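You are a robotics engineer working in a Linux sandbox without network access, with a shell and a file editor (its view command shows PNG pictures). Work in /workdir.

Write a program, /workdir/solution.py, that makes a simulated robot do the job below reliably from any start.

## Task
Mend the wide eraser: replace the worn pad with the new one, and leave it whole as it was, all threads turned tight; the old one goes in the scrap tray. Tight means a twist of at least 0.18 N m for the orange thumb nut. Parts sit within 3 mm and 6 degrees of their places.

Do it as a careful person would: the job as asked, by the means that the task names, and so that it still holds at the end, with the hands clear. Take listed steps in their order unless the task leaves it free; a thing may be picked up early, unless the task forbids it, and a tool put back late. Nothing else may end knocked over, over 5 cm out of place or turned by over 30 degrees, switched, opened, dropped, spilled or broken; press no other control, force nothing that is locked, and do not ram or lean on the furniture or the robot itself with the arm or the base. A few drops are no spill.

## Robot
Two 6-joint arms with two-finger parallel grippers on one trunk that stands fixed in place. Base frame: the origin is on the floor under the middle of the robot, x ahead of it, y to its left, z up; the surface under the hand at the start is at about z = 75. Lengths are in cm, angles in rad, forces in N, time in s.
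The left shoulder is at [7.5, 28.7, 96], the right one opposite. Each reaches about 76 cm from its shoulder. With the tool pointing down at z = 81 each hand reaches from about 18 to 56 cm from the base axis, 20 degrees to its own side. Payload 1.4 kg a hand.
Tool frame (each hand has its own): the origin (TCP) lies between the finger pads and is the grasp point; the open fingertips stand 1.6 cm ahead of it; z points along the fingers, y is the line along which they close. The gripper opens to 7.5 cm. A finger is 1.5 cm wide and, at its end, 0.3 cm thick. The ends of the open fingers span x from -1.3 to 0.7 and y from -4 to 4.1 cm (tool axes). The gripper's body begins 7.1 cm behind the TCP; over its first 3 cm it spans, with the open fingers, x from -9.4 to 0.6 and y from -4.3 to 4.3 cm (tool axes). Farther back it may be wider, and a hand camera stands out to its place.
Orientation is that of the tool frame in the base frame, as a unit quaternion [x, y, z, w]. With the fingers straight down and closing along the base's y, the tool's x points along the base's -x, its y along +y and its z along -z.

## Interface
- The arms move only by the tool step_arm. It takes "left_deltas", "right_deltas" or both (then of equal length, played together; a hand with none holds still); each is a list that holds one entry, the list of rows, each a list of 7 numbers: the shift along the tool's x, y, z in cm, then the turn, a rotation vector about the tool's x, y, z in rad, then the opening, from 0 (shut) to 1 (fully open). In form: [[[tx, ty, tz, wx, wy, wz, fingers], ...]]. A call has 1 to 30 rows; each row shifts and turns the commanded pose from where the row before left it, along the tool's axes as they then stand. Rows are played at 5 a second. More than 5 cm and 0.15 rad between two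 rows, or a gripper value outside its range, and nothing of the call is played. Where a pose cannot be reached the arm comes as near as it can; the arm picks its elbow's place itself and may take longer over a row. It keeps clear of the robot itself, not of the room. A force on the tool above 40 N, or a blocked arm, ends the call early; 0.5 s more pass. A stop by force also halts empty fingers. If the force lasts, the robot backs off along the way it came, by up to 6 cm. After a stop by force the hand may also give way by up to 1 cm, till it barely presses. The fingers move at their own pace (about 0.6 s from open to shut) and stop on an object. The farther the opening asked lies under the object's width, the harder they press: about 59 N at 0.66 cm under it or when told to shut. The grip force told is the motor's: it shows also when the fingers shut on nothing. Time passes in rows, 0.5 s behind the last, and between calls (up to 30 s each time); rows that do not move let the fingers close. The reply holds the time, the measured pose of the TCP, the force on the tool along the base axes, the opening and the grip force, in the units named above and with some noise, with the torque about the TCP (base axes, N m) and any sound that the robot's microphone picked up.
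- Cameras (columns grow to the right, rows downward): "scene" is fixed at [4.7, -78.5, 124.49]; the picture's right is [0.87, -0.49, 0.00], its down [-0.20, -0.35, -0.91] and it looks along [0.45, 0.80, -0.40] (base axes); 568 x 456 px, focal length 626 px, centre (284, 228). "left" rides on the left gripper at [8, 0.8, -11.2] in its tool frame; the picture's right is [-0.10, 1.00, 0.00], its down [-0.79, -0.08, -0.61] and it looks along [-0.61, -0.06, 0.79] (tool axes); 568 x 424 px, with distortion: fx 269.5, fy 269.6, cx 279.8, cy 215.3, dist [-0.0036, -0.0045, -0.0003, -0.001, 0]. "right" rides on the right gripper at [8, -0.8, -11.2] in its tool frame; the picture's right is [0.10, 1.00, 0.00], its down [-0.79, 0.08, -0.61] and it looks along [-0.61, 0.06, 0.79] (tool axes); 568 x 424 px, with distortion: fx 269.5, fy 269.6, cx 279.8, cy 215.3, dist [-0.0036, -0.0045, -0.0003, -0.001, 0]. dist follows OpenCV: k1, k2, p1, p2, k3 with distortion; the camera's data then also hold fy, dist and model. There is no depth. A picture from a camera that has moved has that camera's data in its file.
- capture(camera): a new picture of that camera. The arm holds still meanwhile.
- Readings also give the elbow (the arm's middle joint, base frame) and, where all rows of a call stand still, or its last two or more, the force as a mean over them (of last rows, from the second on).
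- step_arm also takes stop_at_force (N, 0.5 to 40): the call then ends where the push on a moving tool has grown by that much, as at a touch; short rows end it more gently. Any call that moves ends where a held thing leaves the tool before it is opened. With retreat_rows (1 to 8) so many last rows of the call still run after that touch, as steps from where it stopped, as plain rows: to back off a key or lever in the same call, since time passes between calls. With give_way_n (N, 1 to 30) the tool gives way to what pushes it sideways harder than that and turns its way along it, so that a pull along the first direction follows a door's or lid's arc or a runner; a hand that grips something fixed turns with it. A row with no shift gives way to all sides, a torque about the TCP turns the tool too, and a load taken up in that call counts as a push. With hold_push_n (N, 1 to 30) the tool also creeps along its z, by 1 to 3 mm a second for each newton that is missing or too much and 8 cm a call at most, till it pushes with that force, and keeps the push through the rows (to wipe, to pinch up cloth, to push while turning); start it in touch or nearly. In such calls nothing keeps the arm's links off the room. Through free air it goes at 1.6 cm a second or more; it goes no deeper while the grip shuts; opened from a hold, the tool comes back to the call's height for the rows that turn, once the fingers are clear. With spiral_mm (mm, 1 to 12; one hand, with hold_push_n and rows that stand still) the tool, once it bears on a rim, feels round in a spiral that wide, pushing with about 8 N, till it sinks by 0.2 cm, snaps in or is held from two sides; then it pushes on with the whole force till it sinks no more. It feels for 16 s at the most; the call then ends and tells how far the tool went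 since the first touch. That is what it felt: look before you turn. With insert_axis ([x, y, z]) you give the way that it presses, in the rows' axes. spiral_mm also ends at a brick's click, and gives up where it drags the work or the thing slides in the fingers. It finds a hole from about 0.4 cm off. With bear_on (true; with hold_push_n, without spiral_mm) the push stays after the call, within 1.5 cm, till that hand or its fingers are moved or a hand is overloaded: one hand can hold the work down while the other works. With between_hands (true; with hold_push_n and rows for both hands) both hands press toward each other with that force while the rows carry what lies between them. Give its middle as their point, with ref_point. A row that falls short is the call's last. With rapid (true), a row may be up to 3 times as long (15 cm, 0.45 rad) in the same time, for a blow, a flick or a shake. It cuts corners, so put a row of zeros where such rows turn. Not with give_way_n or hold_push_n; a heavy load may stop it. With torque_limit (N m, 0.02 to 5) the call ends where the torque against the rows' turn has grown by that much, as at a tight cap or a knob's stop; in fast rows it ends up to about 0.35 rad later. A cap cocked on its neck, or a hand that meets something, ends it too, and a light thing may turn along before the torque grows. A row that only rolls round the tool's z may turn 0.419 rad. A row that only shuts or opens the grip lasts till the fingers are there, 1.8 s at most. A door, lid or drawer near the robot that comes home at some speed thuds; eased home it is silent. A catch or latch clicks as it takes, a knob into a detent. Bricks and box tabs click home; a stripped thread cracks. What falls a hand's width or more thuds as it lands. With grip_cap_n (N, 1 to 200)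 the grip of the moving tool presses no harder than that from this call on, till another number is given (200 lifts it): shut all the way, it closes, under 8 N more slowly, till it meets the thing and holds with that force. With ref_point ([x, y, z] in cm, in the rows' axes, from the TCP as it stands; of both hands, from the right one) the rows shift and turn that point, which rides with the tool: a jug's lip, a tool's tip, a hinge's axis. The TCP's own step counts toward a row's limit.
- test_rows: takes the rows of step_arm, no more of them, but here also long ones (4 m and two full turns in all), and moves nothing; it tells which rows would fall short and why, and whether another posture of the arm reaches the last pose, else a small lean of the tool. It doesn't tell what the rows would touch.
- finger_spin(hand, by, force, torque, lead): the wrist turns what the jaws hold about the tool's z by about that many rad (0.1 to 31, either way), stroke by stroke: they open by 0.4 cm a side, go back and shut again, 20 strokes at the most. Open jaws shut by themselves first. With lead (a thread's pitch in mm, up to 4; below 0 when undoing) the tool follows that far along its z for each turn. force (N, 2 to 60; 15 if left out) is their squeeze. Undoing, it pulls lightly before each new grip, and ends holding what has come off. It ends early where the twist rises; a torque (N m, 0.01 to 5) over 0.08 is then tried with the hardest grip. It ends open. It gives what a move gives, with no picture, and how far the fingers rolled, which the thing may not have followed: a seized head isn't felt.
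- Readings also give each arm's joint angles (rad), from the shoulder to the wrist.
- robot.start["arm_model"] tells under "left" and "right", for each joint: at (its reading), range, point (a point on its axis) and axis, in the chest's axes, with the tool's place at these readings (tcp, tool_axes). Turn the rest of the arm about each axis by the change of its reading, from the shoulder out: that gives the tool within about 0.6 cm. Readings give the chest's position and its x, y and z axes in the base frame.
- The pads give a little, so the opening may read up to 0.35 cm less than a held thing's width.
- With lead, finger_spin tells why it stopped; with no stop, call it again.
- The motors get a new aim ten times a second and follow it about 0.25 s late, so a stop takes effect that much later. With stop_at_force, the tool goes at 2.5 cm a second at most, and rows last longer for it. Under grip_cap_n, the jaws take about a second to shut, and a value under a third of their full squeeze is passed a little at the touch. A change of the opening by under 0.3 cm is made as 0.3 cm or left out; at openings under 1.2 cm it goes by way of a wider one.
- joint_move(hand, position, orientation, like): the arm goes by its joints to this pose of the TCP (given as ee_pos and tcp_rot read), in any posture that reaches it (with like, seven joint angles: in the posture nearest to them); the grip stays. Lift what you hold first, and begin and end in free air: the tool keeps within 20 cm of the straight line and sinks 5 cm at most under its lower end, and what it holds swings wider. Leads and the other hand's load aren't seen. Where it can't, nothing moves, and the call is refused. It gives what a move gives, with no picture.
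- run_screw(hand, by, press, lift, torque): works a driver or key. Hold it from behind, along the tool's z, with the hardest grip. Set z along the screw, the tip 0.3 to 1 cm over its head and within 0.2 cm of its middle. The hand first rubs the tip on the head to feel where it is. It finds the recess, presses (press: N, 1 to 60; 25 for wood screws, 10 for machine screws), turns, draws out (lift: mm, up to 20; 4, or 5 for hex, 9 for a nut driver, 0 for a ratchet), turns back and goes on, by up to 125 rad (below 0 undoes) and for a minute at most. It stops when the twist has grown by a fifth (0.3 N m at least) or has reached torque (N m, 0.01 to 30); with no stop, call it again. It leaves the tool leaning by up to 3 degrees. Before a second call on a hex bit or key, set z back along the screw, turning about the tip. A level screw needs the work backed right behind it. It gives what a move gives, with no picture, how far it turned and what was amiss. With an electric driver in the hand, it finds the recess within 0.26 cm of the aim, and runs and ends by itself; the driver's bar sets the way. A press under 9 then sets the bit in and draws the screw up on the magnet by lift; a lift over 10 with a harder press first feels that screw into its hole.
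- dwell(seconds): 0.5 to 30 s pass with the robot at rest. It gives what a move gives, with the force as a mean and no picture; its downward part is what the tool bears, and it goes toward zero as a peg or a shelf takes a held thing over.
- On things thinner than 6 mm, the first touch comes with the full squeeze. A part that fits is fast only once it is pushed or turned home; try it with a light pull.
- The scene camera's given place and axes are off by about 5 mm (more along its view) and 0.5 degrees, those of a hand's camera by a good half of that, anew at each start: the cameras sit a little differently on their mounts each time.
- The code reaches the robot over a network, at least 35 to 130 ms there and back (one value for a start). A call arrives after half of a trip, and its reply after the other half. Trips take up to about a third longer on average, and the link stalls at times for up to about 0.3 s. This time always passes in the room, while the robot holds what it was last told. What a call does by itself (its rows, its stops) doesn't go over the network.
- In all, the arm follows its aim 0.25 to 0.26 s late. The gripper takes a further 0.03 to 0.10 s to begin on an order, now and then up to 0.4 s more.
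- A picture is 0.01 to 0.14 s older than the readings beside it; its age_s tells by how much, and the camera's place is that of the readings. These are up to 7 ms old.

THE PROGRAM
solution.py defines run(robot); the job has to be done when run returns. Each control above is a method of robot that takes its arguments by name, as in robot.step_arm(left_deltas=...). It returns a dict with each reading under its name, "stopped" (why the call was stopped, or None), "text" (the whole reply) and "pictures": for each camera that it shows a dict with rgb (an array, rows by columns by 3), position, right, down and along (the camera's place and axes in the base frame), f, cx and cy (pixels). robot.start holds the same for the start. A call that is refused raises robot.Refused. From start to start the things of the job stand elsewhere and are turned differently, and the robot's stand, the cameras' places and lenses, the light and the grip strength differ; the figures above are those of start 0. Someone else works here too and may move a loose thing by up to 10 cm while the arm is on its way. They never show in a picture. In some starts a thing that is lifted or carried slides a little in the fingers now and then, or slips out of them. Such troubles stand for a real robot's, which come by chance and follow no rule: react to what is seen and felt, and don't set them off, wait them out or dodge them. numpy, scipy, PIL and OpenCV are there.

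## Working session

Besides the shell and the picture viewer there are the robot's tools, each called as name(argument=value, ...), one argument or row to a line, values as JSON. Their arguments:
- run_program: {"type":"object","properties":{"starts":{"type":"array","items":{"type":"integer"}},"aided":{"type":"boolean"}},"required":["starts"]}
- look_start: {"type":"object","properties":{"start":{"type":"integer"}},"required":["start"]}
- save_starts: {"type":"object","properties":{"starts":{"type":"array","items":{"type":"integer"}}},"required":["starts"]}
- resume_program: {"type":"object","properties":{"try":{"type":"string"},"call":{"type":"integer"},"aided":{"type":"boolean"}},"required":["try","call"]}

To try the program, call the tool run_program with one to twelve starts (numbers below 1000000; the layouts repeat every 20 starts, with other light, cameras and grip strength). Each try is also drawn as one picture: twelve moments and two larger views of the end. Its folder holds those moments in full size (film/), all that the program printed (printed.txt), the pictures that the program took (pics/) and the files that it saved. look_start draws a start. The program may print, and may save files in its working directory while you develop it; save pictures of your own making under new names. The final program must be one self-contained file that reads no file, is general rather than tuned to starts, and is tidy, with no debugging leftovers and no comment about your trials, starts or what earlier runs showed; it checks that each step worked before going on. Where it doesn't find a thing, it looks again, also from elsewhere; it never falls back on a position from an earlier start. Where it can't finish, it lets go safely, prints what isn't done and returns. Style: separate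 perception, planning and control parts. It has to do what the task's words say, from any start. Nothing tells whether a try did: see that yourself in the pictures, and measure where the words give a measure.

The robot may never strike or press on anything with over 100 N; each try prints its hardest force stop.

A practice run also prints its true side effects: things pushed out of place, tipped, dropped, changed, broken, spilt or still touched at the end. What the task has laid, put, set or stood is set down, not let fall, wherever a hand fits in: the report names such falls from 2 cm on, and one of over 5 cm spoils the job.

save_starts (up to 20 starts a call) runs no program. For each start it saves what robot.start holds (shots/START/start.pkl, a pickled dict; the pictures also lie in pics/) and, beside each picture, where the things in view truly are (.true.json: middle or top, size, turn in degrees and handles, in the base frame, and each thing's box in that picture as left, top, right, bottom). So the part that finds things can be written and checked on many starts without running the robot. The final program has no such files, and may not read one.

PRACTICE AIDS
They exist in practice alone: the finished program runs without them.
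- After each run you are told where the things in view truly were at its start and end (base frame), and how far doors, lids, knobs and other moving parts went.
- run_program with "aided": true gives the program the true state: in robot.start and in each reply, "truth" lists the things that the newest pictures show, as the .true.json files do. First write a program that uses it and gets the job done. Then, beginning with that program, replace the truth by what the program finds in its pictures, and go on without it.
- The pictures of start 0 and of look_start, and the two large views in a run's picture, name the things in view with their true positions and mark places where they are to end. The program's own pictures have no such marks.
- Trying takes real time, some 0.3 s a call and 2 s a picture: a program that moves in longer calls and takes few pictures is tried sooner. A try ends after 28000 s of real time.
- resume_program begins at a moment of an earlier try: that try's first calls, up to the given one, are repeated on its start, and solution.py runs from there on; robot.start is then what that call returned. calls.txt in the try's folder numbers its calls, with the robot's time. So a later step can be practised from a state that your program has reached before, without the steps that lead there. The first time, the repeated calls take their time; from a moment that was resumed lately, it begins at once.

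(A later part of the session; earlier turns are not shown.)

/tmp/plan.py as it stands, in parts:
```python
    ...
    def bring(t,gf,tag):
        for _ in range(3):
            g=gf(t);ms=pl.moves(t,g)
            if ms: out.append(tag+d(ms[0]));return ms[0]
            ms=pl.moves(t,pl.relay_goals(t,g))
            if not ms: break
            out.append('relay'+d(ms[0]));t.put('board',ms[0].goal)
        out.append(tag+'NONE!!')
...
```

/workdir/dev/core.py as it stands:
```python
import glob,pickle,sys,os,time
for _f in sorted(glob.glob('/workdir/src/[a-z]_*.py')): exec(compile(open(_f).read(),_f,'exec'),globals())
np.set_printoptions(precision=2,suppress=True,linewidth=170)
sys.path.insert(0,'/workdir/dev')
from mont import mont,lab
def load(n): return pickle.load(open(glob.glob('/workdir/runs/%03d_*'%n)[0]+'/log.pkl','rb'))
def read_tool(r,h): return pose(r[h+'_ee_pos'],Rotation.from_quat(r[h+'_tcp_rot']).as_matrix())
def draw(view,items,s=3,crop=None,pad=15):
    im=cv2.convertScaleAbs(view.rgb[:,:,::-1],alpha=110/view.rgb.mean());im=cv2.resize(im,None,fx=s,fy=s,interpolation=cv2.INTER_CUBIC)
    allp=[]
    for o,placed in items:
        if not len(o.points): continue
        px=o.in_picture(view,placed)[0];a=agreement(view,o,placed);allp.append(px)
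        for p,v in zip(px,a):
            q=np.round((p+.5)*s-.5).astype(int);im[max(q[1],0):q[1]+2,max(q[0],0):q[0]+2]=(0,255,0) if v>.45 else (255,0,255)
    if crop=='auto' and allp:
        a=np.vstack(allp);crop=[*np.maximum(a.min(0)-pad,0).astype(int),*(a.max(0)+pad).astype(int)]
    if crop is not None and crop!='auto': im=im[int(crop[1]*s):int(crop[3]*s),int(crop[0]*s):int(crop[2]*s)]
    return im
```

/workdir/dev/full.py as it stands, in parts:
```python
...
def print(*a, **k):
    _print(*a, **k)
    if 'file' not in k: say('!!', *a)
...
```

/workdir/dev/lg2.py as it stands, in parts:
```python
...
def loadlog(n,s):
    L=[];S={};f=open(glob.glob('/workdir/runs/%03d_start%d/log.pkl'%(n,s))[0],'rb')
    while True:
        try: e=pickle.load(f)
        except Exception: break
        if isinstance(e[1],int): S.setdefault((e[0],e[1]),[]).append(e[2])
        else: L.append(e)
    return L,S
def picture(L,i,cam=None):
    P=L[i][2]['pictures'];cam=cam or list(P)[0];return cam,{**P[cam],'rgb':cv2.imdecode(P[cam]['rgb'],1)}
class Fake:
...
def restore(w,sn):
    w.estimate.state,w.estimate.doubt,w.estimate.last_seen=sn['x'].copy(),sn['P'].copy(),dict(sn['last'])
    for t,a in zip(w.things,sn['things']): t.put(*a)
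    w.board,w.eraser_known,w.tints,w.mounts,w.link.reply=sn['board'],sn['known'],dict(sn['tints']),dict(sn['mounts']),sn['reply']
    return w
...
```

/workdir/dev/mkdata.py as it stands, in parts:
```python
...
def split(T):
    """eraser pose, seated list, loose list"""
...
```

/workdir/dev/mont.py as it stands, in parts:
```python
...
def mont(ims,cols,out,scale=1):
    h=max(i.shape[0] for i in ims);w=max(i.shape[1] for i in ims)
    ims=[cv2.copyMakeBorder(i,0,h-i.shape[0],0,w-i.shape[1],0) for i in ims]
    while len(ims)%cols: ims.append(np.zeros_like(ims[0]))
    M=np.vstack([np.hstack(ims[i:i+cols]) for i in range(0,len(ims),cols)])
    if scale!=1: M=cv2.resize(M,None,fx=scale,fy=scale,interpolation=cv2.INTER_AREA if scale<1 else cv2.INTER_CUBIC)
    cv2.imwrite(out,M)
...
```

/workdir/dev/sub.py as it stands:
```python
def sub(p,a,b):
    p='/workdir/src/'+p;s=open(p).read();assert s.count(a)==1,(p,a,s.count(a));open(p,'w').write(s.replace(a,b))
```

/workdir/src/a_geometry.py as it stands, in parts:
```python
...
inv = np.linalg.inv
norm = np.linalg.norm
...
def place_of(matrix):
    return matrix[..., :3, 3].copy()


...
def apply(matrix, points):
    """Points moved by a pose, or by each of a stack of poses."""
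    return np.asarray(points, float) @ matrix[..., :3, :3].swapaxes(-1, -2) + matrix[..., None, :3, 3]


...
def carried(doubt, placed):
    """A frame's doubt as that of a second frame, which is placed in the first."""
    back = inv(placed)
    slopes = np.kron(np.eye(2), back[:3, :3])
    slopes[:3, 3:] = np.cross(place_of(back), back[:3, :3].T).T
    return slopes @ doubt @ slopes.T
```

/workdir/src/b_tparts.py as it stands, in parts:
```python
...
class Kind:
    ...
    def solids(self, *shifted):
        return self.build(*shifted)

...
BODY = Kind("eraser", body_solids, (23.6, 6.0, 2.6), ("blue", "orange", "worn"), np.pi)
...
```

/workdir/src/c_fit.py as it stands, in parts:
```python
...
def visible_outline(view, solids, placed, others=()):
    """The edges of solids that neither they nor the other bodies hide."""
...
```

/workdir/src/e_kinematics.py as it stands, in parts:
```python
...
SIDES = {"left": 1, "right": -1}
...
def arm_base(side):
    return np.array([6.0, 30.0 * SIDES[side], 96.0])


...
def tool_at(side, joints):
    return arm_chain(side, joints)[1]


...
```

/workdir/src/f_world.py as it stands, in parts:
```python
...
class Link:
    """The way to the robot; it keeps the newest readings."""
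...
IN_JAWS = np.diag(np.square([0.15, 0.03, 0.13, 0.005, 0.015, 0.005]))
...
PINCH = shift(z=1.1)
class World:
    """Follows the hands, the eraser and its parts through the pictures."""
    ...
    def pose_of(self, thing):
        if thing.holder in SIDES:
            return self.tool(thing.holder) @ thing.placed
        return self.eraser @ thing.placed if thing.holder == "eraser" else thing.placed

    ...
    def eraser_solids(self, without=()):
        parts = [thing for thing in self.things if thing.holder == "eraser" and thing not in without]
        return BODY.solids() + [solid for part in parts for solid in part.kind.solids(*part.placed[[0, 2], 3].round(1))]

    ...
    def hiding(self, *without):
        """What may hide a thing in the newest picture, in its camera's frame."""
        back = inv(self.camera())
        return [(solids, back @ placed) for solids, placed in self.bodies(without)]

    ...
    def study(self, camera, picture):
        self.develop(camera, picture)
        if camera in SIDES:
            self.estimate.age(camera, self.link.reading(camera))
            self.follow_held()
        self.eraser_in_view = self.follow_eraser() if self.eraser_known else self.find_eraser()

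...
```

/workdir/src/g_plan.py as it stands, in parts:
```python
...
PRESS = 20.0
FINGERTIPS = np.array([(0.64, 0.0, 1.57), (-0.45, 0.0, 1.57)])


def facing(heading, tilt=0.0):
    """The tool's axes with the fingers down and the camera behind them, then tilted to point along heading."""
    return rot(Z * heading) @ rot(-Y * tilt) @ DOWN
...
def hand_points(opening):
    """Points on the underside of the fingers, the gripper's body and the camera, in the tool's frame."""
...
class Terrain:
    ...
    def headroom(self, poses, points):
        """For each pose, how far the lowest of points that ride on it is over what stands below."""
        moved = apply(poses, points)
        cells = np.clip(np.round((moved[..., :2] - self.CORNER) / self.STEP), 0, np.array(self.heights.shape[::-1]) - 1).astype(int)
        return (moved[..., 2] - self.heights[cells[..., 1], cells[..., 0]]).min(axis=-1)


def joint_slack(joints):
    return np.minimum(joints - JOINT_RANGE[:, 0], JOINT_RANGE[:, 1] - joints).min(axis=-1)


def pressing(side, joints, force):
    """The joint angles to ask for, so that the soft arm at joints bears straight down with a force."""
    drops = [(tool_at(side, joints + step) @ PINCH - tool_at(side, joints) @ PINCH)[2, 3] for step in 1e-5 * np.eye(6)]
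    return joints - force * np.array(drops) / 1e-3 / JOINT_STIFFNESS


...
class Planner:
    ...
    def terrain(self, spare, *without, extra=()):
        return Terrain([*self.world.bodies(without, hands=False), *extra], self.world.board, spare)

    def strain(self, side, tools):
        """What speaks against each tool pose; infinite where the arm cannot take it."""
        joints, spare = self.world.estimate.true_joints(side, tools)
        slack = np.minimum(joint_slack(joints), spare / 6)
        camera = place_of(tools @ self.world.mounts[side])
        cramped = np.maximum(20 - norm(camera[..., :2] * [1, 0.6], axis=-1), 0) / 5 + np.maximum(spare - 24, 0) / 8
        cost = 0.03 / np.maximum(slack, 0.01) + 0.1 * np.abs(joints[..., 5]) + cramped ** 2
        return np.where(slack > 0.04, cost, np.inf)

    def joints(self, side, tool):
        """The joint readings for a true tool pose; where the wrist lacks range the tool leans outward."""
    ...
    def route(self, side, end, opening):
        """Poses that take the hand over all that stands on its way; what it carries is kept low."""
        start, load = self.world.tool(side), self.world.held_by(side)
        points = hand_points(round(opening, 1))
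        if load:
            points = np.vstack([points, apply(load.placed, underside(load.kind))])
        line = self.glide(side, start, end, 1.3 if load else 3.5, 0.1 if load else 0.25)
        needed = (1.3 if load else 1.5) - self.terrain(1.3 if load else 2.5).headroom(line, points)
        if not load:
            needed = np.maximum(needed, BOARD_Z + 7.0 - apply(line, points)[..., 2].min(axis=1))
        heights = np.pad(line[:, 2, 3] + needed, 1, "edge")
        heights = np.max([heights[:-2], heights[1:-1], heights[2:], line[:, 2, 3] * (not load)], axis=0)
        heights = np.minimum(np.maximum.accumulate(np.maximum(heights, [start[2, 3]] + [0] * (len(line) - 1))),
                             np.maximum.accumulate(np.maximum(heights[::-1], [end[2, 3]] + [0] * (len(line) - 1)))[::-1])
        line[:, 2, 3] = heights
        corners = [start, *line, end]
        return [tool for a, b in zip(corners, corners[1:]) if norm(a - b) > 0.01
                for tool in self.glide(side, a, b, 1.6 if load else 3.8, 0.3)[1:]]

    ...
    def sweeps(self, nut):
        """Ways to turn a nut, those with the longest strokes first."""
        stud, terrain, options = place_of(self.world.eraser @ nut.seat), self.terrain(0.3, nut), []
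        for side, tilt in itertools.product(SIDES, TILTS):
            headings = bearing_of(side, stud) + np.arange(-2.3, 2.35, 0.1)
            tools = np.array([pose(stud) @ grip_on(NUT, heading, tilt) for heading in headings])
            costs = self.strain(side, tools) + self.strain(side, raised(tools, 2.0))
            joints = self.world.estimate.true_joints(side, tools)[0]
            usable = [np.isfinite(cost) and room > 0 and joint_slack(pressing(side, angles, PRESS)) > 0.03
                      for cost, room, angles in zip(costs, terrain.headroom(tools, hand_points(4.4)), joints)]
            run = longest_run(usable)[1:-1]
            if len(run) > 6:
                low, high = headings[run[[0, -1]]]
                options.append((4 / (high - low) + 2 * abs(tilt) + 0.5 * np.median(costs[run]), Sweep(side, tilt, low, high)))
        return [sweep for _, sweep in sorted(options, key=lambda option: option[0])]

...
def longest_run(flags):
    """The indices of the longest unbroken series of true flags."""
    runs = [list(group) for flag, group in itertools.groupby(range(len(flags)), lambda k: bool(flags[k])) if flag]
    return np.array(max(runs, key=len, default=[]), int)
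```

```bash
cd /workdir/dev; cat > e5.py <<'E'
from sub import sub
sub('g_plan.py','''def joint_slack(joints):''','''def body_clearance(tools):
    """How far the hand, taken as a few balls, stays from the robot's plinth and the feet of its arms."""
    balls = np.vstack([HAND_BALLS, HAND_BALLS * [1, -1, 1, 1]])
    x, y, z = np.moveaxis(apply(tools, balls[:, :3]), -1, 0)
    plinth = np.stack([x - PLINTH[0], np.abs(y) - PLINTH[1], z - PLINTH[2]])
    foot = np.stack([np.hypot(x - arm_base("left")[0], np.abs(y) - arm_base("left")[1]) - FOOT_RADIUS, z - FOOT_TOP])
    gaps = [norm(np.maximum(past, 0), axis=0) + np.minimum(past.max(axis=0), 0) for past in (plinth, foot)]
    return (np.minimum(*gaps) - balls[:, 3]).min(axis=-1)


def joint_slack(joints):''')
sub('g_plan.py','''FINGERTIPS = np.array([(0.64, 0.0, 1.57), (-0.45, 0.0, 1.57)])
''','''FINGERTIPS = np.array([(0.64, 0.0, 1.57), (-0.45, 0.0, 1.57)])
HAND_BALLS = np.array([(-0.5, 2.2, -0.7, 2.7), (8.4, 0.0, -13.0, 2.6), (-8.1, 3.3, -6.8, 3.0),
                       (-0.3, 3.6, -5.7, 2.7), (-3.3, 2.3, -5.2, 3.8)])
PLINTH, FOOT_RADIUS, FOOT_TOP = (14.9, 42.4, 85.8), 4.9, 101.4
''')
sub('g_plan.py','''        slack = np.minimum(joint_slack(joints), spare / 6)
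        camera = place_of(tools @ self.world.mounts[side])
        cramped = np.maximum(20 - norm(camera[..., :2] * [1, 0.6], axis=-1), 0) / 5 + np.maximum(spare - 24, 0) / 8
        cost = 0.03 / np.maximum(slack, 0.01) + 0.1 * np.abs(joints[..., 5]) + cramped ** 2
''','''        slack = np.min([joint_slack(joints), spare / 6, body_clearance(tools) / 12], axis=0)
        cost = 0.03 / np.maximum(slack, 0.01) + 0.1 * np.abs(joints[..., 5]) + (np.maximum(spare - 24, 0) / 12) ** 2
''')
sub('g_plan.py','''            usable = [np.isfinite(cost) and room > 0 and joint_slack(pressing(side, angles, PRESS)) > 0.03
                      for cost, room, angles in zip(costs, terrain.headroom(tools, hand_points(4.4)), joints)]
            run = longest_run(usable)[1:-1]
''','''            pressed = np.array([pressing(side, angles, PRESS) for angles in joints])
            usable = np.isfinite(costs) & (terrain.headroom(tools, hand_points(4.4)) > 0) & (joint_slack(pressed) > 0.03)
            run = longest_run(usable & (body_clearance(np.array([tool_at(side, angles) for angles in pressed])) > 0.5))[1:-1]
''')
sub('g_plan.py','''        needed = (1.3 if load''','''        for _ in range(3):
            line[1:-1, 0, 3] += np.maximum(1.0 - body_clearance(line[1:-1]), 0)
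        needed = (1.3 if load''')
E
./py e5.py; (./py plan.py 0 1 2 3 4 5 6 7 8 9 > /tmp/a.txt &  ./py plan.py 10 11 12 13 14 15 16 17 18 19 > /tmp/b.txt; wait); cat /tmp/a.txt /tmp/b.txt
```

```text
0 res1 [l 0.17 3.8] nL0.17 wL0.00 [r 0.00 4.0] nR0.00 wR0.00 fR0.17 oR0.17 pL0.33 fR0.17 wR0.00 nR0.00 wL0.00 nL0.17 2s
1 res1 [r 0.00 4.0] nR0.00 wR0.00 [r 0.00 3.4] nR0.00 wR0.00 fR0.00 oR0.00 pL0.00 fR0.00 wR0.00 nR0.00 wR0.00 nR0.00 2s
2 res1 [l 0.00 4.0] nL0.17 wL0.00 [l 0.17 3.8] nL0.00 wL0.17 fL0.00 oL0.48 pL0.00 fL0.00 wL0.17 nL0.00 wL0.00 nL0.00 1s
3 res1 [l 0.00 4.0] nL0.00 wL0.00 [r 0.00 4.0] nR0.00 wR0.00 fL0.00 oR0.17 pL0.00 fL0.00 wR0.00 nR0.00 wL0.00 nL0.00 2s
4 res1 [l 0.00 4.0] nL0.00 wL0.00 [r 0.00 4.0] nR0.00 wR0.00 fL0.00 oR0.33 pL0.00 fL0.00 wR0.00 nR0.00 wL0.00 nL0.00 2s
5 res1 [l 0.00 4.0] nL0.00 wL0.17 [r 0.00 4.0] nR0.00 wR0.00 fR0.17 oR0.00 pR0.00 fR0.17 wR0.00 nR0.00 wL0.17 nL0.00 2s
6 res1 [l 0.00 4.0] nL0.00 wL0.00 [r 0.00 4.0] nR0.00 wR0.00 fL0.00 oR0.33 pL0.00 fL0.00 wR0.00 nR0.00 wL0.00 nL0.00 2s
7 res1 [l 0.00 4.0] nL0.00 wL0.00 [l 0.00 2.5] nR0.00 wR0.00 fL0.00 oR0.17 pL0.00 fL0.00 wR0.00 nR0.00 wL0.00 nL0.00 2s
8 res1 [l 0.17 3.8] nL0.17 wL0.17 [r 0.00 4.0] nR0.00 wR0.00 fR0.00 oR0.00 pL0.48 fR0.00 wR0.00 nR0.00 wL0.17 nL0.17 2s
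9 res1 [l 0.62 2.2] nL0.48 wR0.48 [r 0.00 4.0] nR0.00 wR0.00 fR0.17 oR0.17 relayL0.48 pR0.33 fR0.17 wR0.00 nR0.00 wR0.48 nL0.48 2s
10 res1 [l 0.00 4.0] nL0.00 wL0.00 [l 0.48 2.4] nL0.33 wL0.33 fL0.00 oL0.62 pL0.00 fL0.00 wL0.33 nL0.33 wL0.00 nL0.00 2s
11 res1 [r 0.33 2.6] nR0.33 wR0.00 [r 0.00 4.0] nR0.00 wR0.00 fR0.00 oR0.00 pR0.00 fR0.00 wR0.00 nR0.00 wR0.00 nR0.33 1s
12 res1 [l 0.00 4.0] nL0.00 wL0.00 [r 0.00 4.0] nR0.00 wR0.17 fL0.00 oR0.17 pL0.00 fL0.00 wR0.17 nR0.00 wL0.00 nL0.00 2s
13 res1 [l 0.00 4.0] nL0.00 wL0.00 [l 0.00 4.0] nR0.00 wR0.00 fL0.00 oR0.17 pL0.00 fL0.00 wR0.00 nR0.00 wL0.00 nL0.00 2s
14 res1 [l 0.00 4.0] nL0.00 wL0.00 [r 0.00 3.1] nL0.00 wR0.00 fR0.00 oR0.00 pL0.00 fR0.00 wR0.00 nL0.00 wL0.00 nL0.00 2s
15 res1 [r 0.00 4.0] nR0.00 wL0.00 [r 0.00 4.0] nR0.00 wR0.00 fR0.00 oR0.00 pL0.17 fR0.00 wR0.00 nR0.00 wL0.00 nR0.00 2s
16 res1 [l -0.33 2.1] nL0.00 wL0.00 [l 0.00 4.0] nL0.00 wL0.00 fL0.00 oL0.00 pL0.00 fL0.00 wL0.00 nL0.00 wL0.00 nL0.00 1s
17 res1 [l 0.00 4.0] nL0.00 wL0.00 [l 0.17 3.8] nL0.17 wL0.00 fL0.00 oL0.62 pL0.00 fL0.00 wL0.00 nL0.17 wL0.00 nL0.00 2s
18 res1 [l 0.00 4.0] nL0.00 wL0.00 [r 0.17 3.8] nL0.33 wR0.00 fL0.00 oR0.00 pL0.00 fL0.00 wR0.00 nL0.33 wL0.00 nL0.00 2s
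19 res1 [l 0.00 4.0] nL0.00 wL0.00 [l 0.00 4.0] nL0.00 wL0.00 fL0.00 oL0.48 pL0.00 fL0.00 wL0.00 nL0.00 wL0.00 nL0.00 2s
```

```bash
cd /workdir/runs; grep -n -i "slipp\|left the tool\|thud\|sound" */log.txt */printed.txt | cut -c1-260 | head -20; echo; grep -n "!!" 016_start{1,9,14}/log.txt | cut -c1-170 | head -50
```

```text
016_start1/log.txt:204:!! While trying to put the worn pad in the scrap tray: the scrap tray is not where it was.
016_start1/log.txt:212:!! While trying to put the worn pad in the scrap tray: the scrap tray is not where it was.
016_start1/log.txt:235:!! While trying to put the worn pad in the scrap tray: the scrap tray is not where it was.
016_start1/log.txt:243:!! While trying to put the worn pad in the scrap tray: the scrap tray is not where it was.
016_start1/log.txt:266:!! While trying to put the worn pad in the scrap tray: the scrap tray is not where it was.
016_start1/log.txt:274:!! While trying to put the worn pad in the scrap tray: the scrap tray is not where it was.
016_start1/log.txt:297:!! While trying to put the worn pad in the scrap tray: the scrap tray is not where it was.
016_start1/log.txt:321:!! While trying to set down the worn pad: the right hand cannot reach where it should.
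016_start1/log.txt:328:!! While trying to set down the worn pad: no hand can bring the worn pad to its place.
016_start1/log.txt:335:!! While trying to set down the worn pad: no hand can bring the worn pad to its place.
016_start1/log.txt:342:!! While trying to set down the worn pad: no hand can bring the worn pad to its place.
016_start1/log.txt:349:!! While trying to set down the worn pad: no hand can bring the worn pad to its place.
016_start1/log.txt:356:!! While trying to set down the worn pad: no hand can bring the worn pad to its place.
016_start1/log.txt:363:!! While trying to set down the worn pad: no hand can bring the worn pad to its place.
016_start1/log.txt:365:!! Not done: put the worn pad in the scrap tray; seat the new pad; check the outer pads; put on the frame; put on the second washer; put on the sec
016_start9/log.txt:192:!! While trying to put the worn pad in the scrap tray: the scrap tray is not where it was.
016_start9/log.txt:203:!! While trying to put the worn pad in the scrap tray: the scrap tray is not where it was.
016_start9/log.txt:214:!! While trying to put the worn pad in the scrap tray: the scrap tray is not where it was.
016_start9/log.txt:225:!! While trying to put the worn pad in the scrap tray: the scrap tray is not where it was.
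016_start9/log.txt:236:!! While trying to put the worn pad in the scrap tray: the scrap tray is not where it was.
016_start9/log.txt:247:!! While trying to put the worn pad in the scrap tray: the scrap tray is not where it was.
016_start9/log.txt:258:!! While trying to put the worn pad in the scrap tray: the scrap tray is not where it was.
016_start9/log.txt:275:!! Not done: put the worn pad in the scrap tray; seat the new pad; check the outer pads; put on the frame; put on the second washer; put on the sec
016_start14/log.txt:112:!! While trying to undo the second nut: the nut has not risen.
016_start14/log.txt:127:!! While trying to undo the second nut: the nut has not risen.
016_start14/log.txt:145:!! While trying to undo the second nut: the nut has not risen.
016_start14/log.txt:161:!! While trying to undo the second nut: the nut has not risen.
016_start14/log.txt:178:!! While trying to undo the second nut: the nut has not risen.
016_start14/log.txt:195:!! While trying to undo the second nut: the nut has not risen.
016_start14/log.txt:212:!! While trying to undo the second nut: the nut has not risen.
016_start14/log.txt:215:!! Not done: undo the second nut; take off the second nut; take off the second washer; take off the frame; put the worn pad in the scrap tray; sea
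```

```bash
cd /workdir/runs; grep -n "offset" 016_start*/log.txt | cut -c1-200
```

```text
016_start0/log.txt:44:   offset nut 0.77/81 [-0.05  0.02 -0.03  0.    0.01  0.  ] true [46.5, 7.1] yaw 174.0 tilt 0 z 4.8 rel [-10.04  -0.03]
016_start0/log.txt:105:   offset nut 0.83/82 [ 0.05  0.02 -0.08  0.   -0.   -0.  ] true [49.3, -13.8] yaw 176.0 tilt 0 z 4.8 rel [10.01  0.11]
016_start1/log.txt:40:   offset nut 0.78/83 [ 0.02 -0.02  0.03 -0.01  0.   -0.  ] true [26.9, -20.0] yaw 156.0 tilt 0 z 4.8 rel [-9.98 -0.  ]
016_start1/log.txt:139:   offset nut 0.89/82 [ 0.03 -0.02  0.07 -0.01  0.    0.  ] true [32.4, -0.7] yaw 154.0 tilt 0 z 4.8 rel [10.04 -0.  ]
016_start14/log.txt:52:   offset nut 0.79/83 [ 0.01  0.01  0.03 -0.    0.01 -0.  ] true [30.0, -4.5] yaw 149.0 tilt 0 z 4.8 rel [-9.93 -0.07]
016_start14/log.txt:111:   offset nut 0.78/83 [-0.05  0.08 -0.26 -0.   -0.02 -0.  ] true [30.0, 16.9] yaw 164.0 tilt 0 z 4.8 rel [10.    0.05]
016_start14/log.txt:126:   offset nut 0.78/83 [-0.03  0.07 -0.34 -0.02 -0.02  0.  ] true [29.9, 17.0] yaw -129.0 tilt 0 z 4.8 rel [10.   -0.03]
016_start14/log.txt:144:   offset nut 0.75/84 [-0.02  0.01 -0.26  0.    0.    0.  ] true [29.8, 17.0] yaw -143.0 tilt 0 z 4.8 rel [ 9.9  -0.03]
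016_start14/log.txt:160:   offset nut 0.77/83 [-0.05  0.08 -0.35 -0.03 -0.02  0.  ] true [29.8, 17.0] yaw -77.0 tilt 0 z 4.8 rel [9.9  0.07]
016_start14/log.txt:177:   offset nut 0.77/83 [-0.04  0.09 -0.34 -0.02 -0.02  0.  ] true [29.7, 17.2] yaw -45.0 tilt 0 z 4.8 rel [9.9  0.07]
016_start14/log.txt:194:   offset nut 0.78/83 [-0.02  0.11 -0.36 -0.03 -0.03 -0.  ] true [29.7, 17.2] yaw -31.0 tilt 0 z 4.8 rel [9.9  0.07]
016_start14/log.txt:211:   offset nut 0.76/84 [-0.01  0.05 -0.28  0.01 -0.01 -0.  ] true [29.7, 17.2] yaw 62.0 tilt 0 z 4.8 rel [9.9  0.07]
016_start3/log.txt:43:   offset nut 0.86/82 [ 0.02  0.04  0.08 -0.    0.01 -0.  ] true [38.1, -6.1] yaw 147.0 tilt 0 z 4.8 rel [-10.     0.05]
016_start3/log.txt:102:   offset nut 0.64/83 [-0.02  0.03 -0.23 -0.01 -0.05  0.  ] true [43.1, 13.7] yaw 158.0 tilt 0 z 4.8 rel [9.99 0.02]
016_start3/log.txt:203:   offset new pad 0.72/94 [ 0.05 -0.16  0.19 -0.06  0.02  0.02] true [40.5, 4.1] yaw 76.0 tilt 0 z 2.2 rel [0.1  0.02]
016_start3/log.txt:205:   offset new pad 0.79/70 [ 0.12 -0.02  0.17 -0.01  0.01  0.01] true [39.3, -0.5] yaw -104.0 tilt 0 z 2.2 rel [-4.66  0.08]
016_start3/log.txt:206:   offset new pad 0.70/96 [ 0.08 -0.03  0.14 -0.01 -0.03  0.01] true [41.6, 8.6] yaw -104.0 tilt 0 z 2.2 rel [4.73 0.05]
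016_start3/log.txt:237:   offset frame 0.66/183 [-0.02 -0.01  0.04 -0.02  0.01  0.  ] true [40.5, 4.0] yaw -104.0 tilt 0 z 2.6 rel [0. 0.]
016_start3/log.txt:270:   offset washer 0.87/64 [ 0.06 -0.06  0.02 -0.02  0.   -0.  ] true [43.1, 14.0] yaw -104.0 tilt 0 z 3.4 rel [10.02  0.1 ]
016_start3/log.txt:325:   offset nut 0.91/83 [ 0.01  0.06  0.08 -0.01  0.    0.  ] true [43.1, 14.0] yaw 156.0 tilt 0 z 4.8 rel [10.02  0.1 ]
016_start9/log.txt:45:   offset nut 0.81/83 [ 0.   -0.03 -0.03  0.01 -0.02  0.  ] true [43.5, -15.3] yaw 126.0 tilt 0 z 4.8 rel [-9.95 -0.14]
016_start9/log.txt:126:   offset nut 0.82/82 [ 0.03  0.03  0.03  0.01 -0.    0.  ] true [53.1, 3.0] yaw 139.0 tilt 0 z 4.8 rel [ 9.98 -0.07]
```

```bash
cd /workdir/runs; sed -n 100,113p 016_start14/log.txt | cut -c1-200; sed -n 298,322p 016_start1/log.txt | cut -c1-330; grep -il "slip\|left the tool\|thud" */log.txt */printed.txt */calls.txt; cd ../dev; cat > q.py <<'E'
from lg2 import *
for d in sorted(glob.glob('/workdir/runs/0*_*/log.pkl')):
    n,s=int(d.split('/')[-2][:3]),int(d.split('start')[1].split('/')[0])
    try:
        L,S=loadlog(n,s)
        if len(L)==1: L=L[0]
    except Exception as e: continue
    for i,e in enumerate(L):
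        try: t=e[2]['text']
        except Exception: continue
        for l in t.split('\n'):
            if any(k in l for k in ('left the','thud','sound','slip','crack')): print(n,s,i,l[:200])
E
./py q.py | head -20
```

```text
  #166 t263 look left True E 30.16 6.94 84.2 true ([30.2, 6.6], -95.0) 0.58/476 cpu 0.3
  #169 t270 look left True E 30.07 6.99 84.7 true ([30.2, 6.7], -95.0) 0.58/472 cpu 0.3
  #172 t278 look left True E 30.05 7.04 85.4 true ([30.1, 6.8], -94.0) 0.59/476 cpu 0.3
  #175 t286 look left True E 30.00 7.05 85.4 true ([30.1, 6.8], -94.0) 0.57/480 cpu 0.3
  #178 t293 look left True E 29.87 7.12 86.4 true ([29.9, 6.8], -93.0) 0.58/486 cpu 0.3
  #180 t295 look left True E 29.88 7.14 86.4 true ([29.9, 6.8], -93.0) 0.59/482 cpu 0.2
  #183 t303 look left True E 29.81 7.20 87.0 true ([29.8, 6.9], -92.0) 0.58/488 cpu 0.3
  #186 t310 look left True E 29.74 7.17 87.2 true ([29.8, 6.9], -92.0) 0.56/492 0.56/493 cpu 1.3
  #189 t319 look left True E 29.64 7.21 87.7 true ([29.7, 7.0], -91.0) 0.59/498 cpu 0.3
  #192 t326 look left True E 29.68 7.19 87.8 true ([29.7, 6.9], -92.0) 0.56/493 0.56/492 cpu 1.3
  #194 t329 look left True E 29.69 7.17 87.7 true ([29.7, 6.9], -92.0) 0.59/492 cpu 0.3
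   offset nut 0.78/83 [-0.05  0.08 -0.26 -0.   -0.02 -0.  ] true [30.0, 16.9] yaw 164.0 tilt 0 z 4.8 rel [10.    0.05]
!! While trying to undo the second nut: the nut has not risen.
 left 0.00 -2.49..1.51
== #381 t562 take the left hand away
== #381 t562 set down the worn pad
 find scrap tray
  #384 t565 look right True E 29.56 -10.06 74.4 true ([29.7, -10.4], -105.0) 0.52/167 0.54/167 cpu 0.5
     held right est [ 25.33 -36.36] rel [-26.47  -2.99   8.83] yaw -92.6 tilt 0.6 true [25.7, -36.6] yaw 162.0 tilt 3 z 8.5 rel [-26.34  -2.92]
   follow scrap tray False 0.54/167 0.58/301 0.35/321 | None est [ 26.18 -36.66] rel [-26.53  -3.89   0.  ] yaw 153.4 tilt 0.0 true [26.5, -37.0] yaw -132.0 tilt 0 z 0.0 rel [-26.52  -3.79]
  #387 t570 look right False E 29.56 -10.06 74.4 true ([29.7, -10.4], -105.0) 0.00/0 cpu 0.2
     held right est [ 25.93 -36.07] rel [-26.02  -3.48   8.78] yaw -138.6 tilt 1.1 true [26.3, -36.3] yaw 116.0 tilt 3 z 8.5 rel [-25.9   -3.42]
   follow scrap tray False 0.00/0 0.56/304 0.38/302 | None est [ 26.18 -36.66] rel [-26.53  -3.89   0.  ] yaw 153.4 tilt 0.0 true [26.5, -37.0] yaw -132.0 tilt 0 z 0.0 rel [-26.52  -3.79]
  #391 t578 look right True E 29.54 -10.06 74.5 true ([29.7, -10.4], -105.0) 0.75/418 cpu 0.1
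     held right est [32.4  -9.32] rel [ 1.49 -2.56 16.2 ] yaw -36.1 tilt 0.3 true [32.5, -9.6] yaw -141.0 tilt 3 z 16.0 rel [ 1.5 -2.5]
   follow scrap tray False 0.75/418 | None est [ 26.18 -36.66] rel [-26.53  -3.87   0.  ] yaw 153.3 tilt 0.0 true [26.5, -37.0] yaw -132.0 tilt 0 z 0.0 rel [-26.52  -3.79]
  #394 t582 look right True E 29.55 -10.05 74.5 true ([29.7, -10.4], -105.0) 0.68/520 cpu 0.1
     held right est [31.37 -6.7 ] rel [ 3.71 -0.86 16.24] yaw -81.7 tilt 0.3 true [31.5, -7.0] yaw 173.0 tilt 3 z 16.0 rel [ 3.75 -0.86]
   follow scrap tray False 0.68/520 0.51/157 0.24/157 | None est [ 26.18 -36.66] rel [-26.55  -3.88   0.  ] yaw 153.3 tilt 0.0 true [26.5, -37.0] yaw -132.0 tilt 0 z 0.0 rel [-26.52  -3.79]
  #397 t589 look right True E 29.54 -10.05 74.5 true ([29.7, -10.4], -105.0) 0.72/311 cpu 0.2
     held right est [ 17.68 -27.13] rel [-19.63   6.86  16.32] yaw -60.4 tilt 3.9 true [17.7, -27.6] yaw -166.0 tilt 3 z 16.1 rel [-19.72   7.14]
   follow scrap tray False 0.72/311 0.35/350 0.50/323 | None est [ 26.18 -36.66] rel [-26.54  -3.88   0.  ] yaw 153.3 tilt 0.0 true [26.5, -37.0] yaw -132.0 tilt 0 z 0.0 rel [-26.52  -3.79]
  #400 t593 look right True E 29.56 -10.06 74.5 true ([29.7, -10.4], -105.0) 0.61/296 cpu 0.2
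     held right est [ 19.42 -29.3 ] rel [-21.26   4.61  16.22] yaw -14.7 tilt 3.5 true [19.6, -29.8] yaw -120.0 tilt 3 z 16.0 rel [-21.35   4.73]
   follow scrap tray True 0.61/296 0.51/344 0.65/323 | board est [ 26.15 -36.64] rel [-26.53  -3.84   0.  ] yaw 153.3 tilt 0.0 true [26.5, -37.0] yaw -132.0 tilt 0 z 0.0 rel [-26.52  -3.79]
  #403 step_arm: right hand out of reach, approached as far as the arm can: row 8 (row 8: the arm would meet the robot's body; short by 0.5 cm and 0.0 rad)
  #404 step_arm: right hand out of reach, approached as far as the arm can: row 1 (row 1: the arm would meet the robot's body; short by 0.6 cm and 0.0 rad)
!! While trying to set down the worn pad: the right hand cannot reach where it should.
  #405 test_rows: right hand would fall short: row 5 (row 5: the arm would meet the robot's body; short by 0.6 cm and 0.0 rad; no clear posture reaches the last pose from here; it does with the tool turned by [-0.227, 0.14, 0.0] rad about the base axes)
13 1 189 stopped in row 5 (right hand): the held thing left the tool; the commanded pose is now the measured one
```

```bash
cd /workdir/dev; cat > ev.py <<'E'
from lg2 import *
ims=[]
for a in sys.argv[2:]:
    n,s,i=map(int,a.split(','));L,S=loadlog(n,s);w=World(Link(Fake(L)))
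    restore(w,S[('before',i)][0]);cam,P=picture(L,i)
    for t in w.things:
        if t.holder in SIDES and t.doubt is None: t.doubt=carried(IN_JAWS,inv(PINCH)@t.placed)
    w.study(cam,P);pe=inv(w.camera())@w.eraser;items=[(visible_outline(w.view,w.eraser_solids(),pe,w.hiding(BODY)),pe)]
    for t in w.things:
        if t.holder in ('board',cam): pl=inv(w.camera())@w.pose_of(t);items.append((visible_outline(w.view,t.kind.solids(),pl,w.hiding(t)),pl))
    ims.append(lab(draw(w.view,items,float(sys.argv[1]),crop=(0,0,568,320)),a))
mont(ims,1 if float(sys.argv[1])>2 else 2,'/workdir/v/a.png')
E
./py ev.py 3 16,14,194; cat > q.py <<'E'
from lg2 import *
L,S=loadlog(13,1)
if len(L)==1: L=L[0]
for i in range(182,196):
    n,k,r=L[i];print(i,n,r.get('t'),r.get('right_ee_pos'),r.get('right_opening'),r.get('stopped'),[(t['name'],t['centre'],t['tilt'],t['foot_top_z']) for t in r.get('truth',()) if 'centre' in t and ('nut' in t['name'] or 'washer' in t['name'])] if n=='capture' else len(list(k.values())[0][0]))
E
./py q.py | cut -c1-420
```

```text
182 capture None None None None [('thick brass washer', [27.5, 0.8, 76.3], 0, [75.9, 76.7]), ('thick brass washer', [21.1, -17.7, 76.3], 0, [75.9, 76.7]), ('orange thumb nut', [35.2, 4.2, 76.6], 0, [75.9, 77.4]), ('orange thumb nut', [26.1, -25.6, 76.6], 0, [75.9, 77.4])]
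183 step_arm 334.9 [29.86, -10.13, 81.16] 5.25 None 3
184 capture None None None None [('thick brass washer', [27.5, 0.8, 76.3], 0, [75.9, 76.7]), ('thick brass washer', [21.1, -17.7, 76.3], 0, [75.9, 76.7]), ('orange thumb nut', [35.2, 4.2, 76.6], 0, [75.9, 77.4]), ('orange thumb nut', [26.1, -25.6, 76.6], 0, [75.9, 77.4])]
185 step_arm 336.4 [29.8, -10.08, 82.22] 5.25 None 3
186 capture None None None None [('thick brass washer', [27.5, 0.8, 76.3], 0, [75.9, 76.7]), ('thick brass washer', [21.1, -17.7, 76.3], 0, [75.9, 76.7]), ('orange thumb nut', [35.2, 4.2, 76.6], 0, [75.9, 77.4]), ('orange thumb nut', [26.1, -25.6, 76.6], 0, [75.9, 77.4])]
187 step_arm 338.1 [29.74, -10.1, 83.76] 5.25 None 5
188 capture None None None None [('thick brass washer', [27.5, 0.8, 76.3], 0, [75.9, 76.7]), ('thick brass washer', [21.1, -17.7, 76.3], 0, [75.9, 76.7]), ('orange thumb nut', [35.2, 4.2, 76.6], 0, [75.9, 77.4]), ('orange thumb nut', [26.1, -25.6, 76.6], 0, [75.9, 77.4])]
189 step_arm 339.9 [37.66, -12.49, 83.91] 0.0 stopped in row 5 (right hand): the held thing left the tool; the commanded pose is now the measured one 5
190 capture None None None None [('thick brass washer', [27.5, 0.8, 76.3], 0, [75.9, 76.7]), ('thick brass washer', [21.1, -17.7, 76.3], 0, [75.9, 76.7]), ('orange thumb nut', [35.2, 4.2, 76.6], 0, [75.9, 77.4]), ('orange thumb nut', [26.1, -25.6, 76.6], 0, [75.9, 77.4])]
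191 step_arm 341.7 [38.0, -12.54, 78.27] 0.0 None 4
192 step_arm 343.1 [38.03, -12.55, 77.38] 0.0 None 4
193 step_arm 344.3 [38.99, -12.47, 77.55] 7.47 None 1
194 step_arm 345.9 [38.75, -12.75, 83.52] 7.47 None 5
195 capture None None None None [('thick brass washer', [27.5, 0.8, 76.3], 0, [75.9, 76.7]), ('thick brass washer', [21.1, -17.7, 76.3], 0, [75.9, 76.7]), ('orange thumb nut', [35.2, 4.2, 76.6], 0, [75.9, 77.4]), ('orange thumb nut', [26.1, -25.6, 76.6], 0, [75.9, 77.4])]
```

View /workdir/v/a.png

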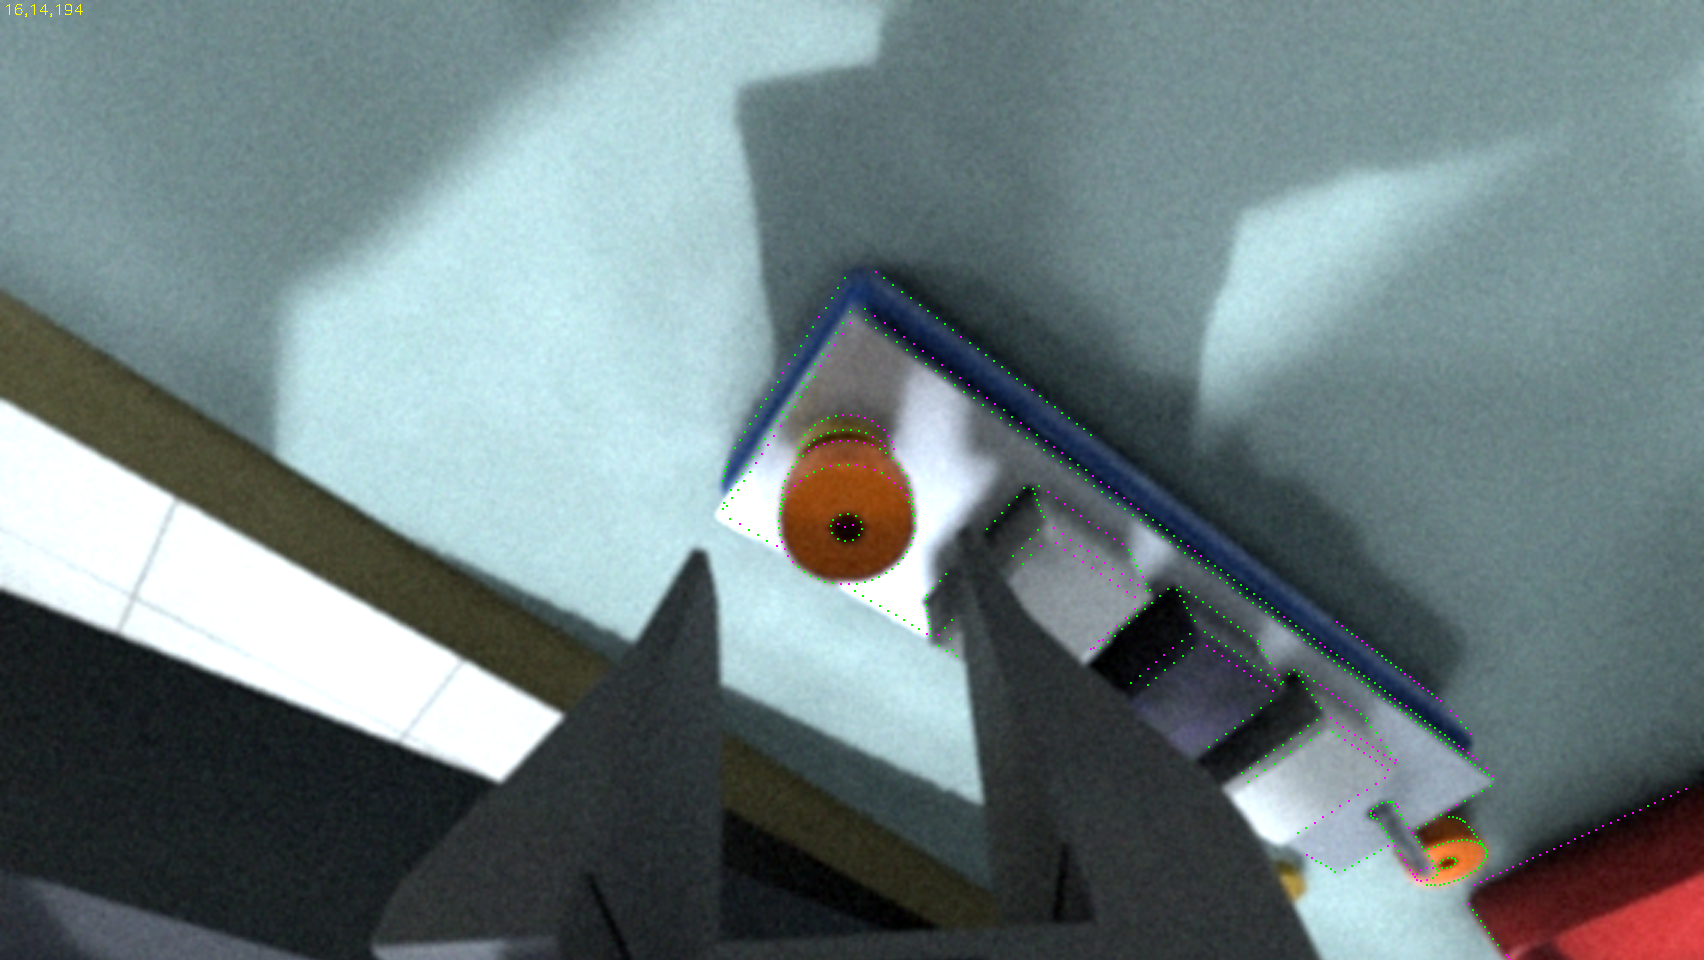

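```bash
cd /workdir; wc -l src/*.py; ls dev; ls | head -50
```

```text
  106 src/a_geometry.py
  158 src/b_solids.py
  105 src/b_tparts.py
  243 src/c_fit.py
   92 src/d_search.py
  133 src/e_kinematics.py
  269 src/f_world.py
  315 src/g_plan.py
  126 src/h_control.py
  187 src/i_skills.py
  143 src/j_nuts.py
  152 src/k_job.py
 2029 total
__pycache__
ba.py
bev.py
bev2.py
body.py
body2.py
body3.py
build.py
calib.py
core.py
dry.py
e1.py
e2.py
e3.py
e4.py
e5.py
ev.py
exp13.py
exp15.py
exp18.py
full.py
geo.py
hp.py
hr.py
hv.py
lg.py
lg2.py
m.py
mkdata.py
mont.py
plan.py
py
q.py
rig.py
short.sh
show.py
sub.py
tail.py
tr.py
tv.py
xlib.py
dev
old
pics
runs
shots
solution.py
src
start0
v
```

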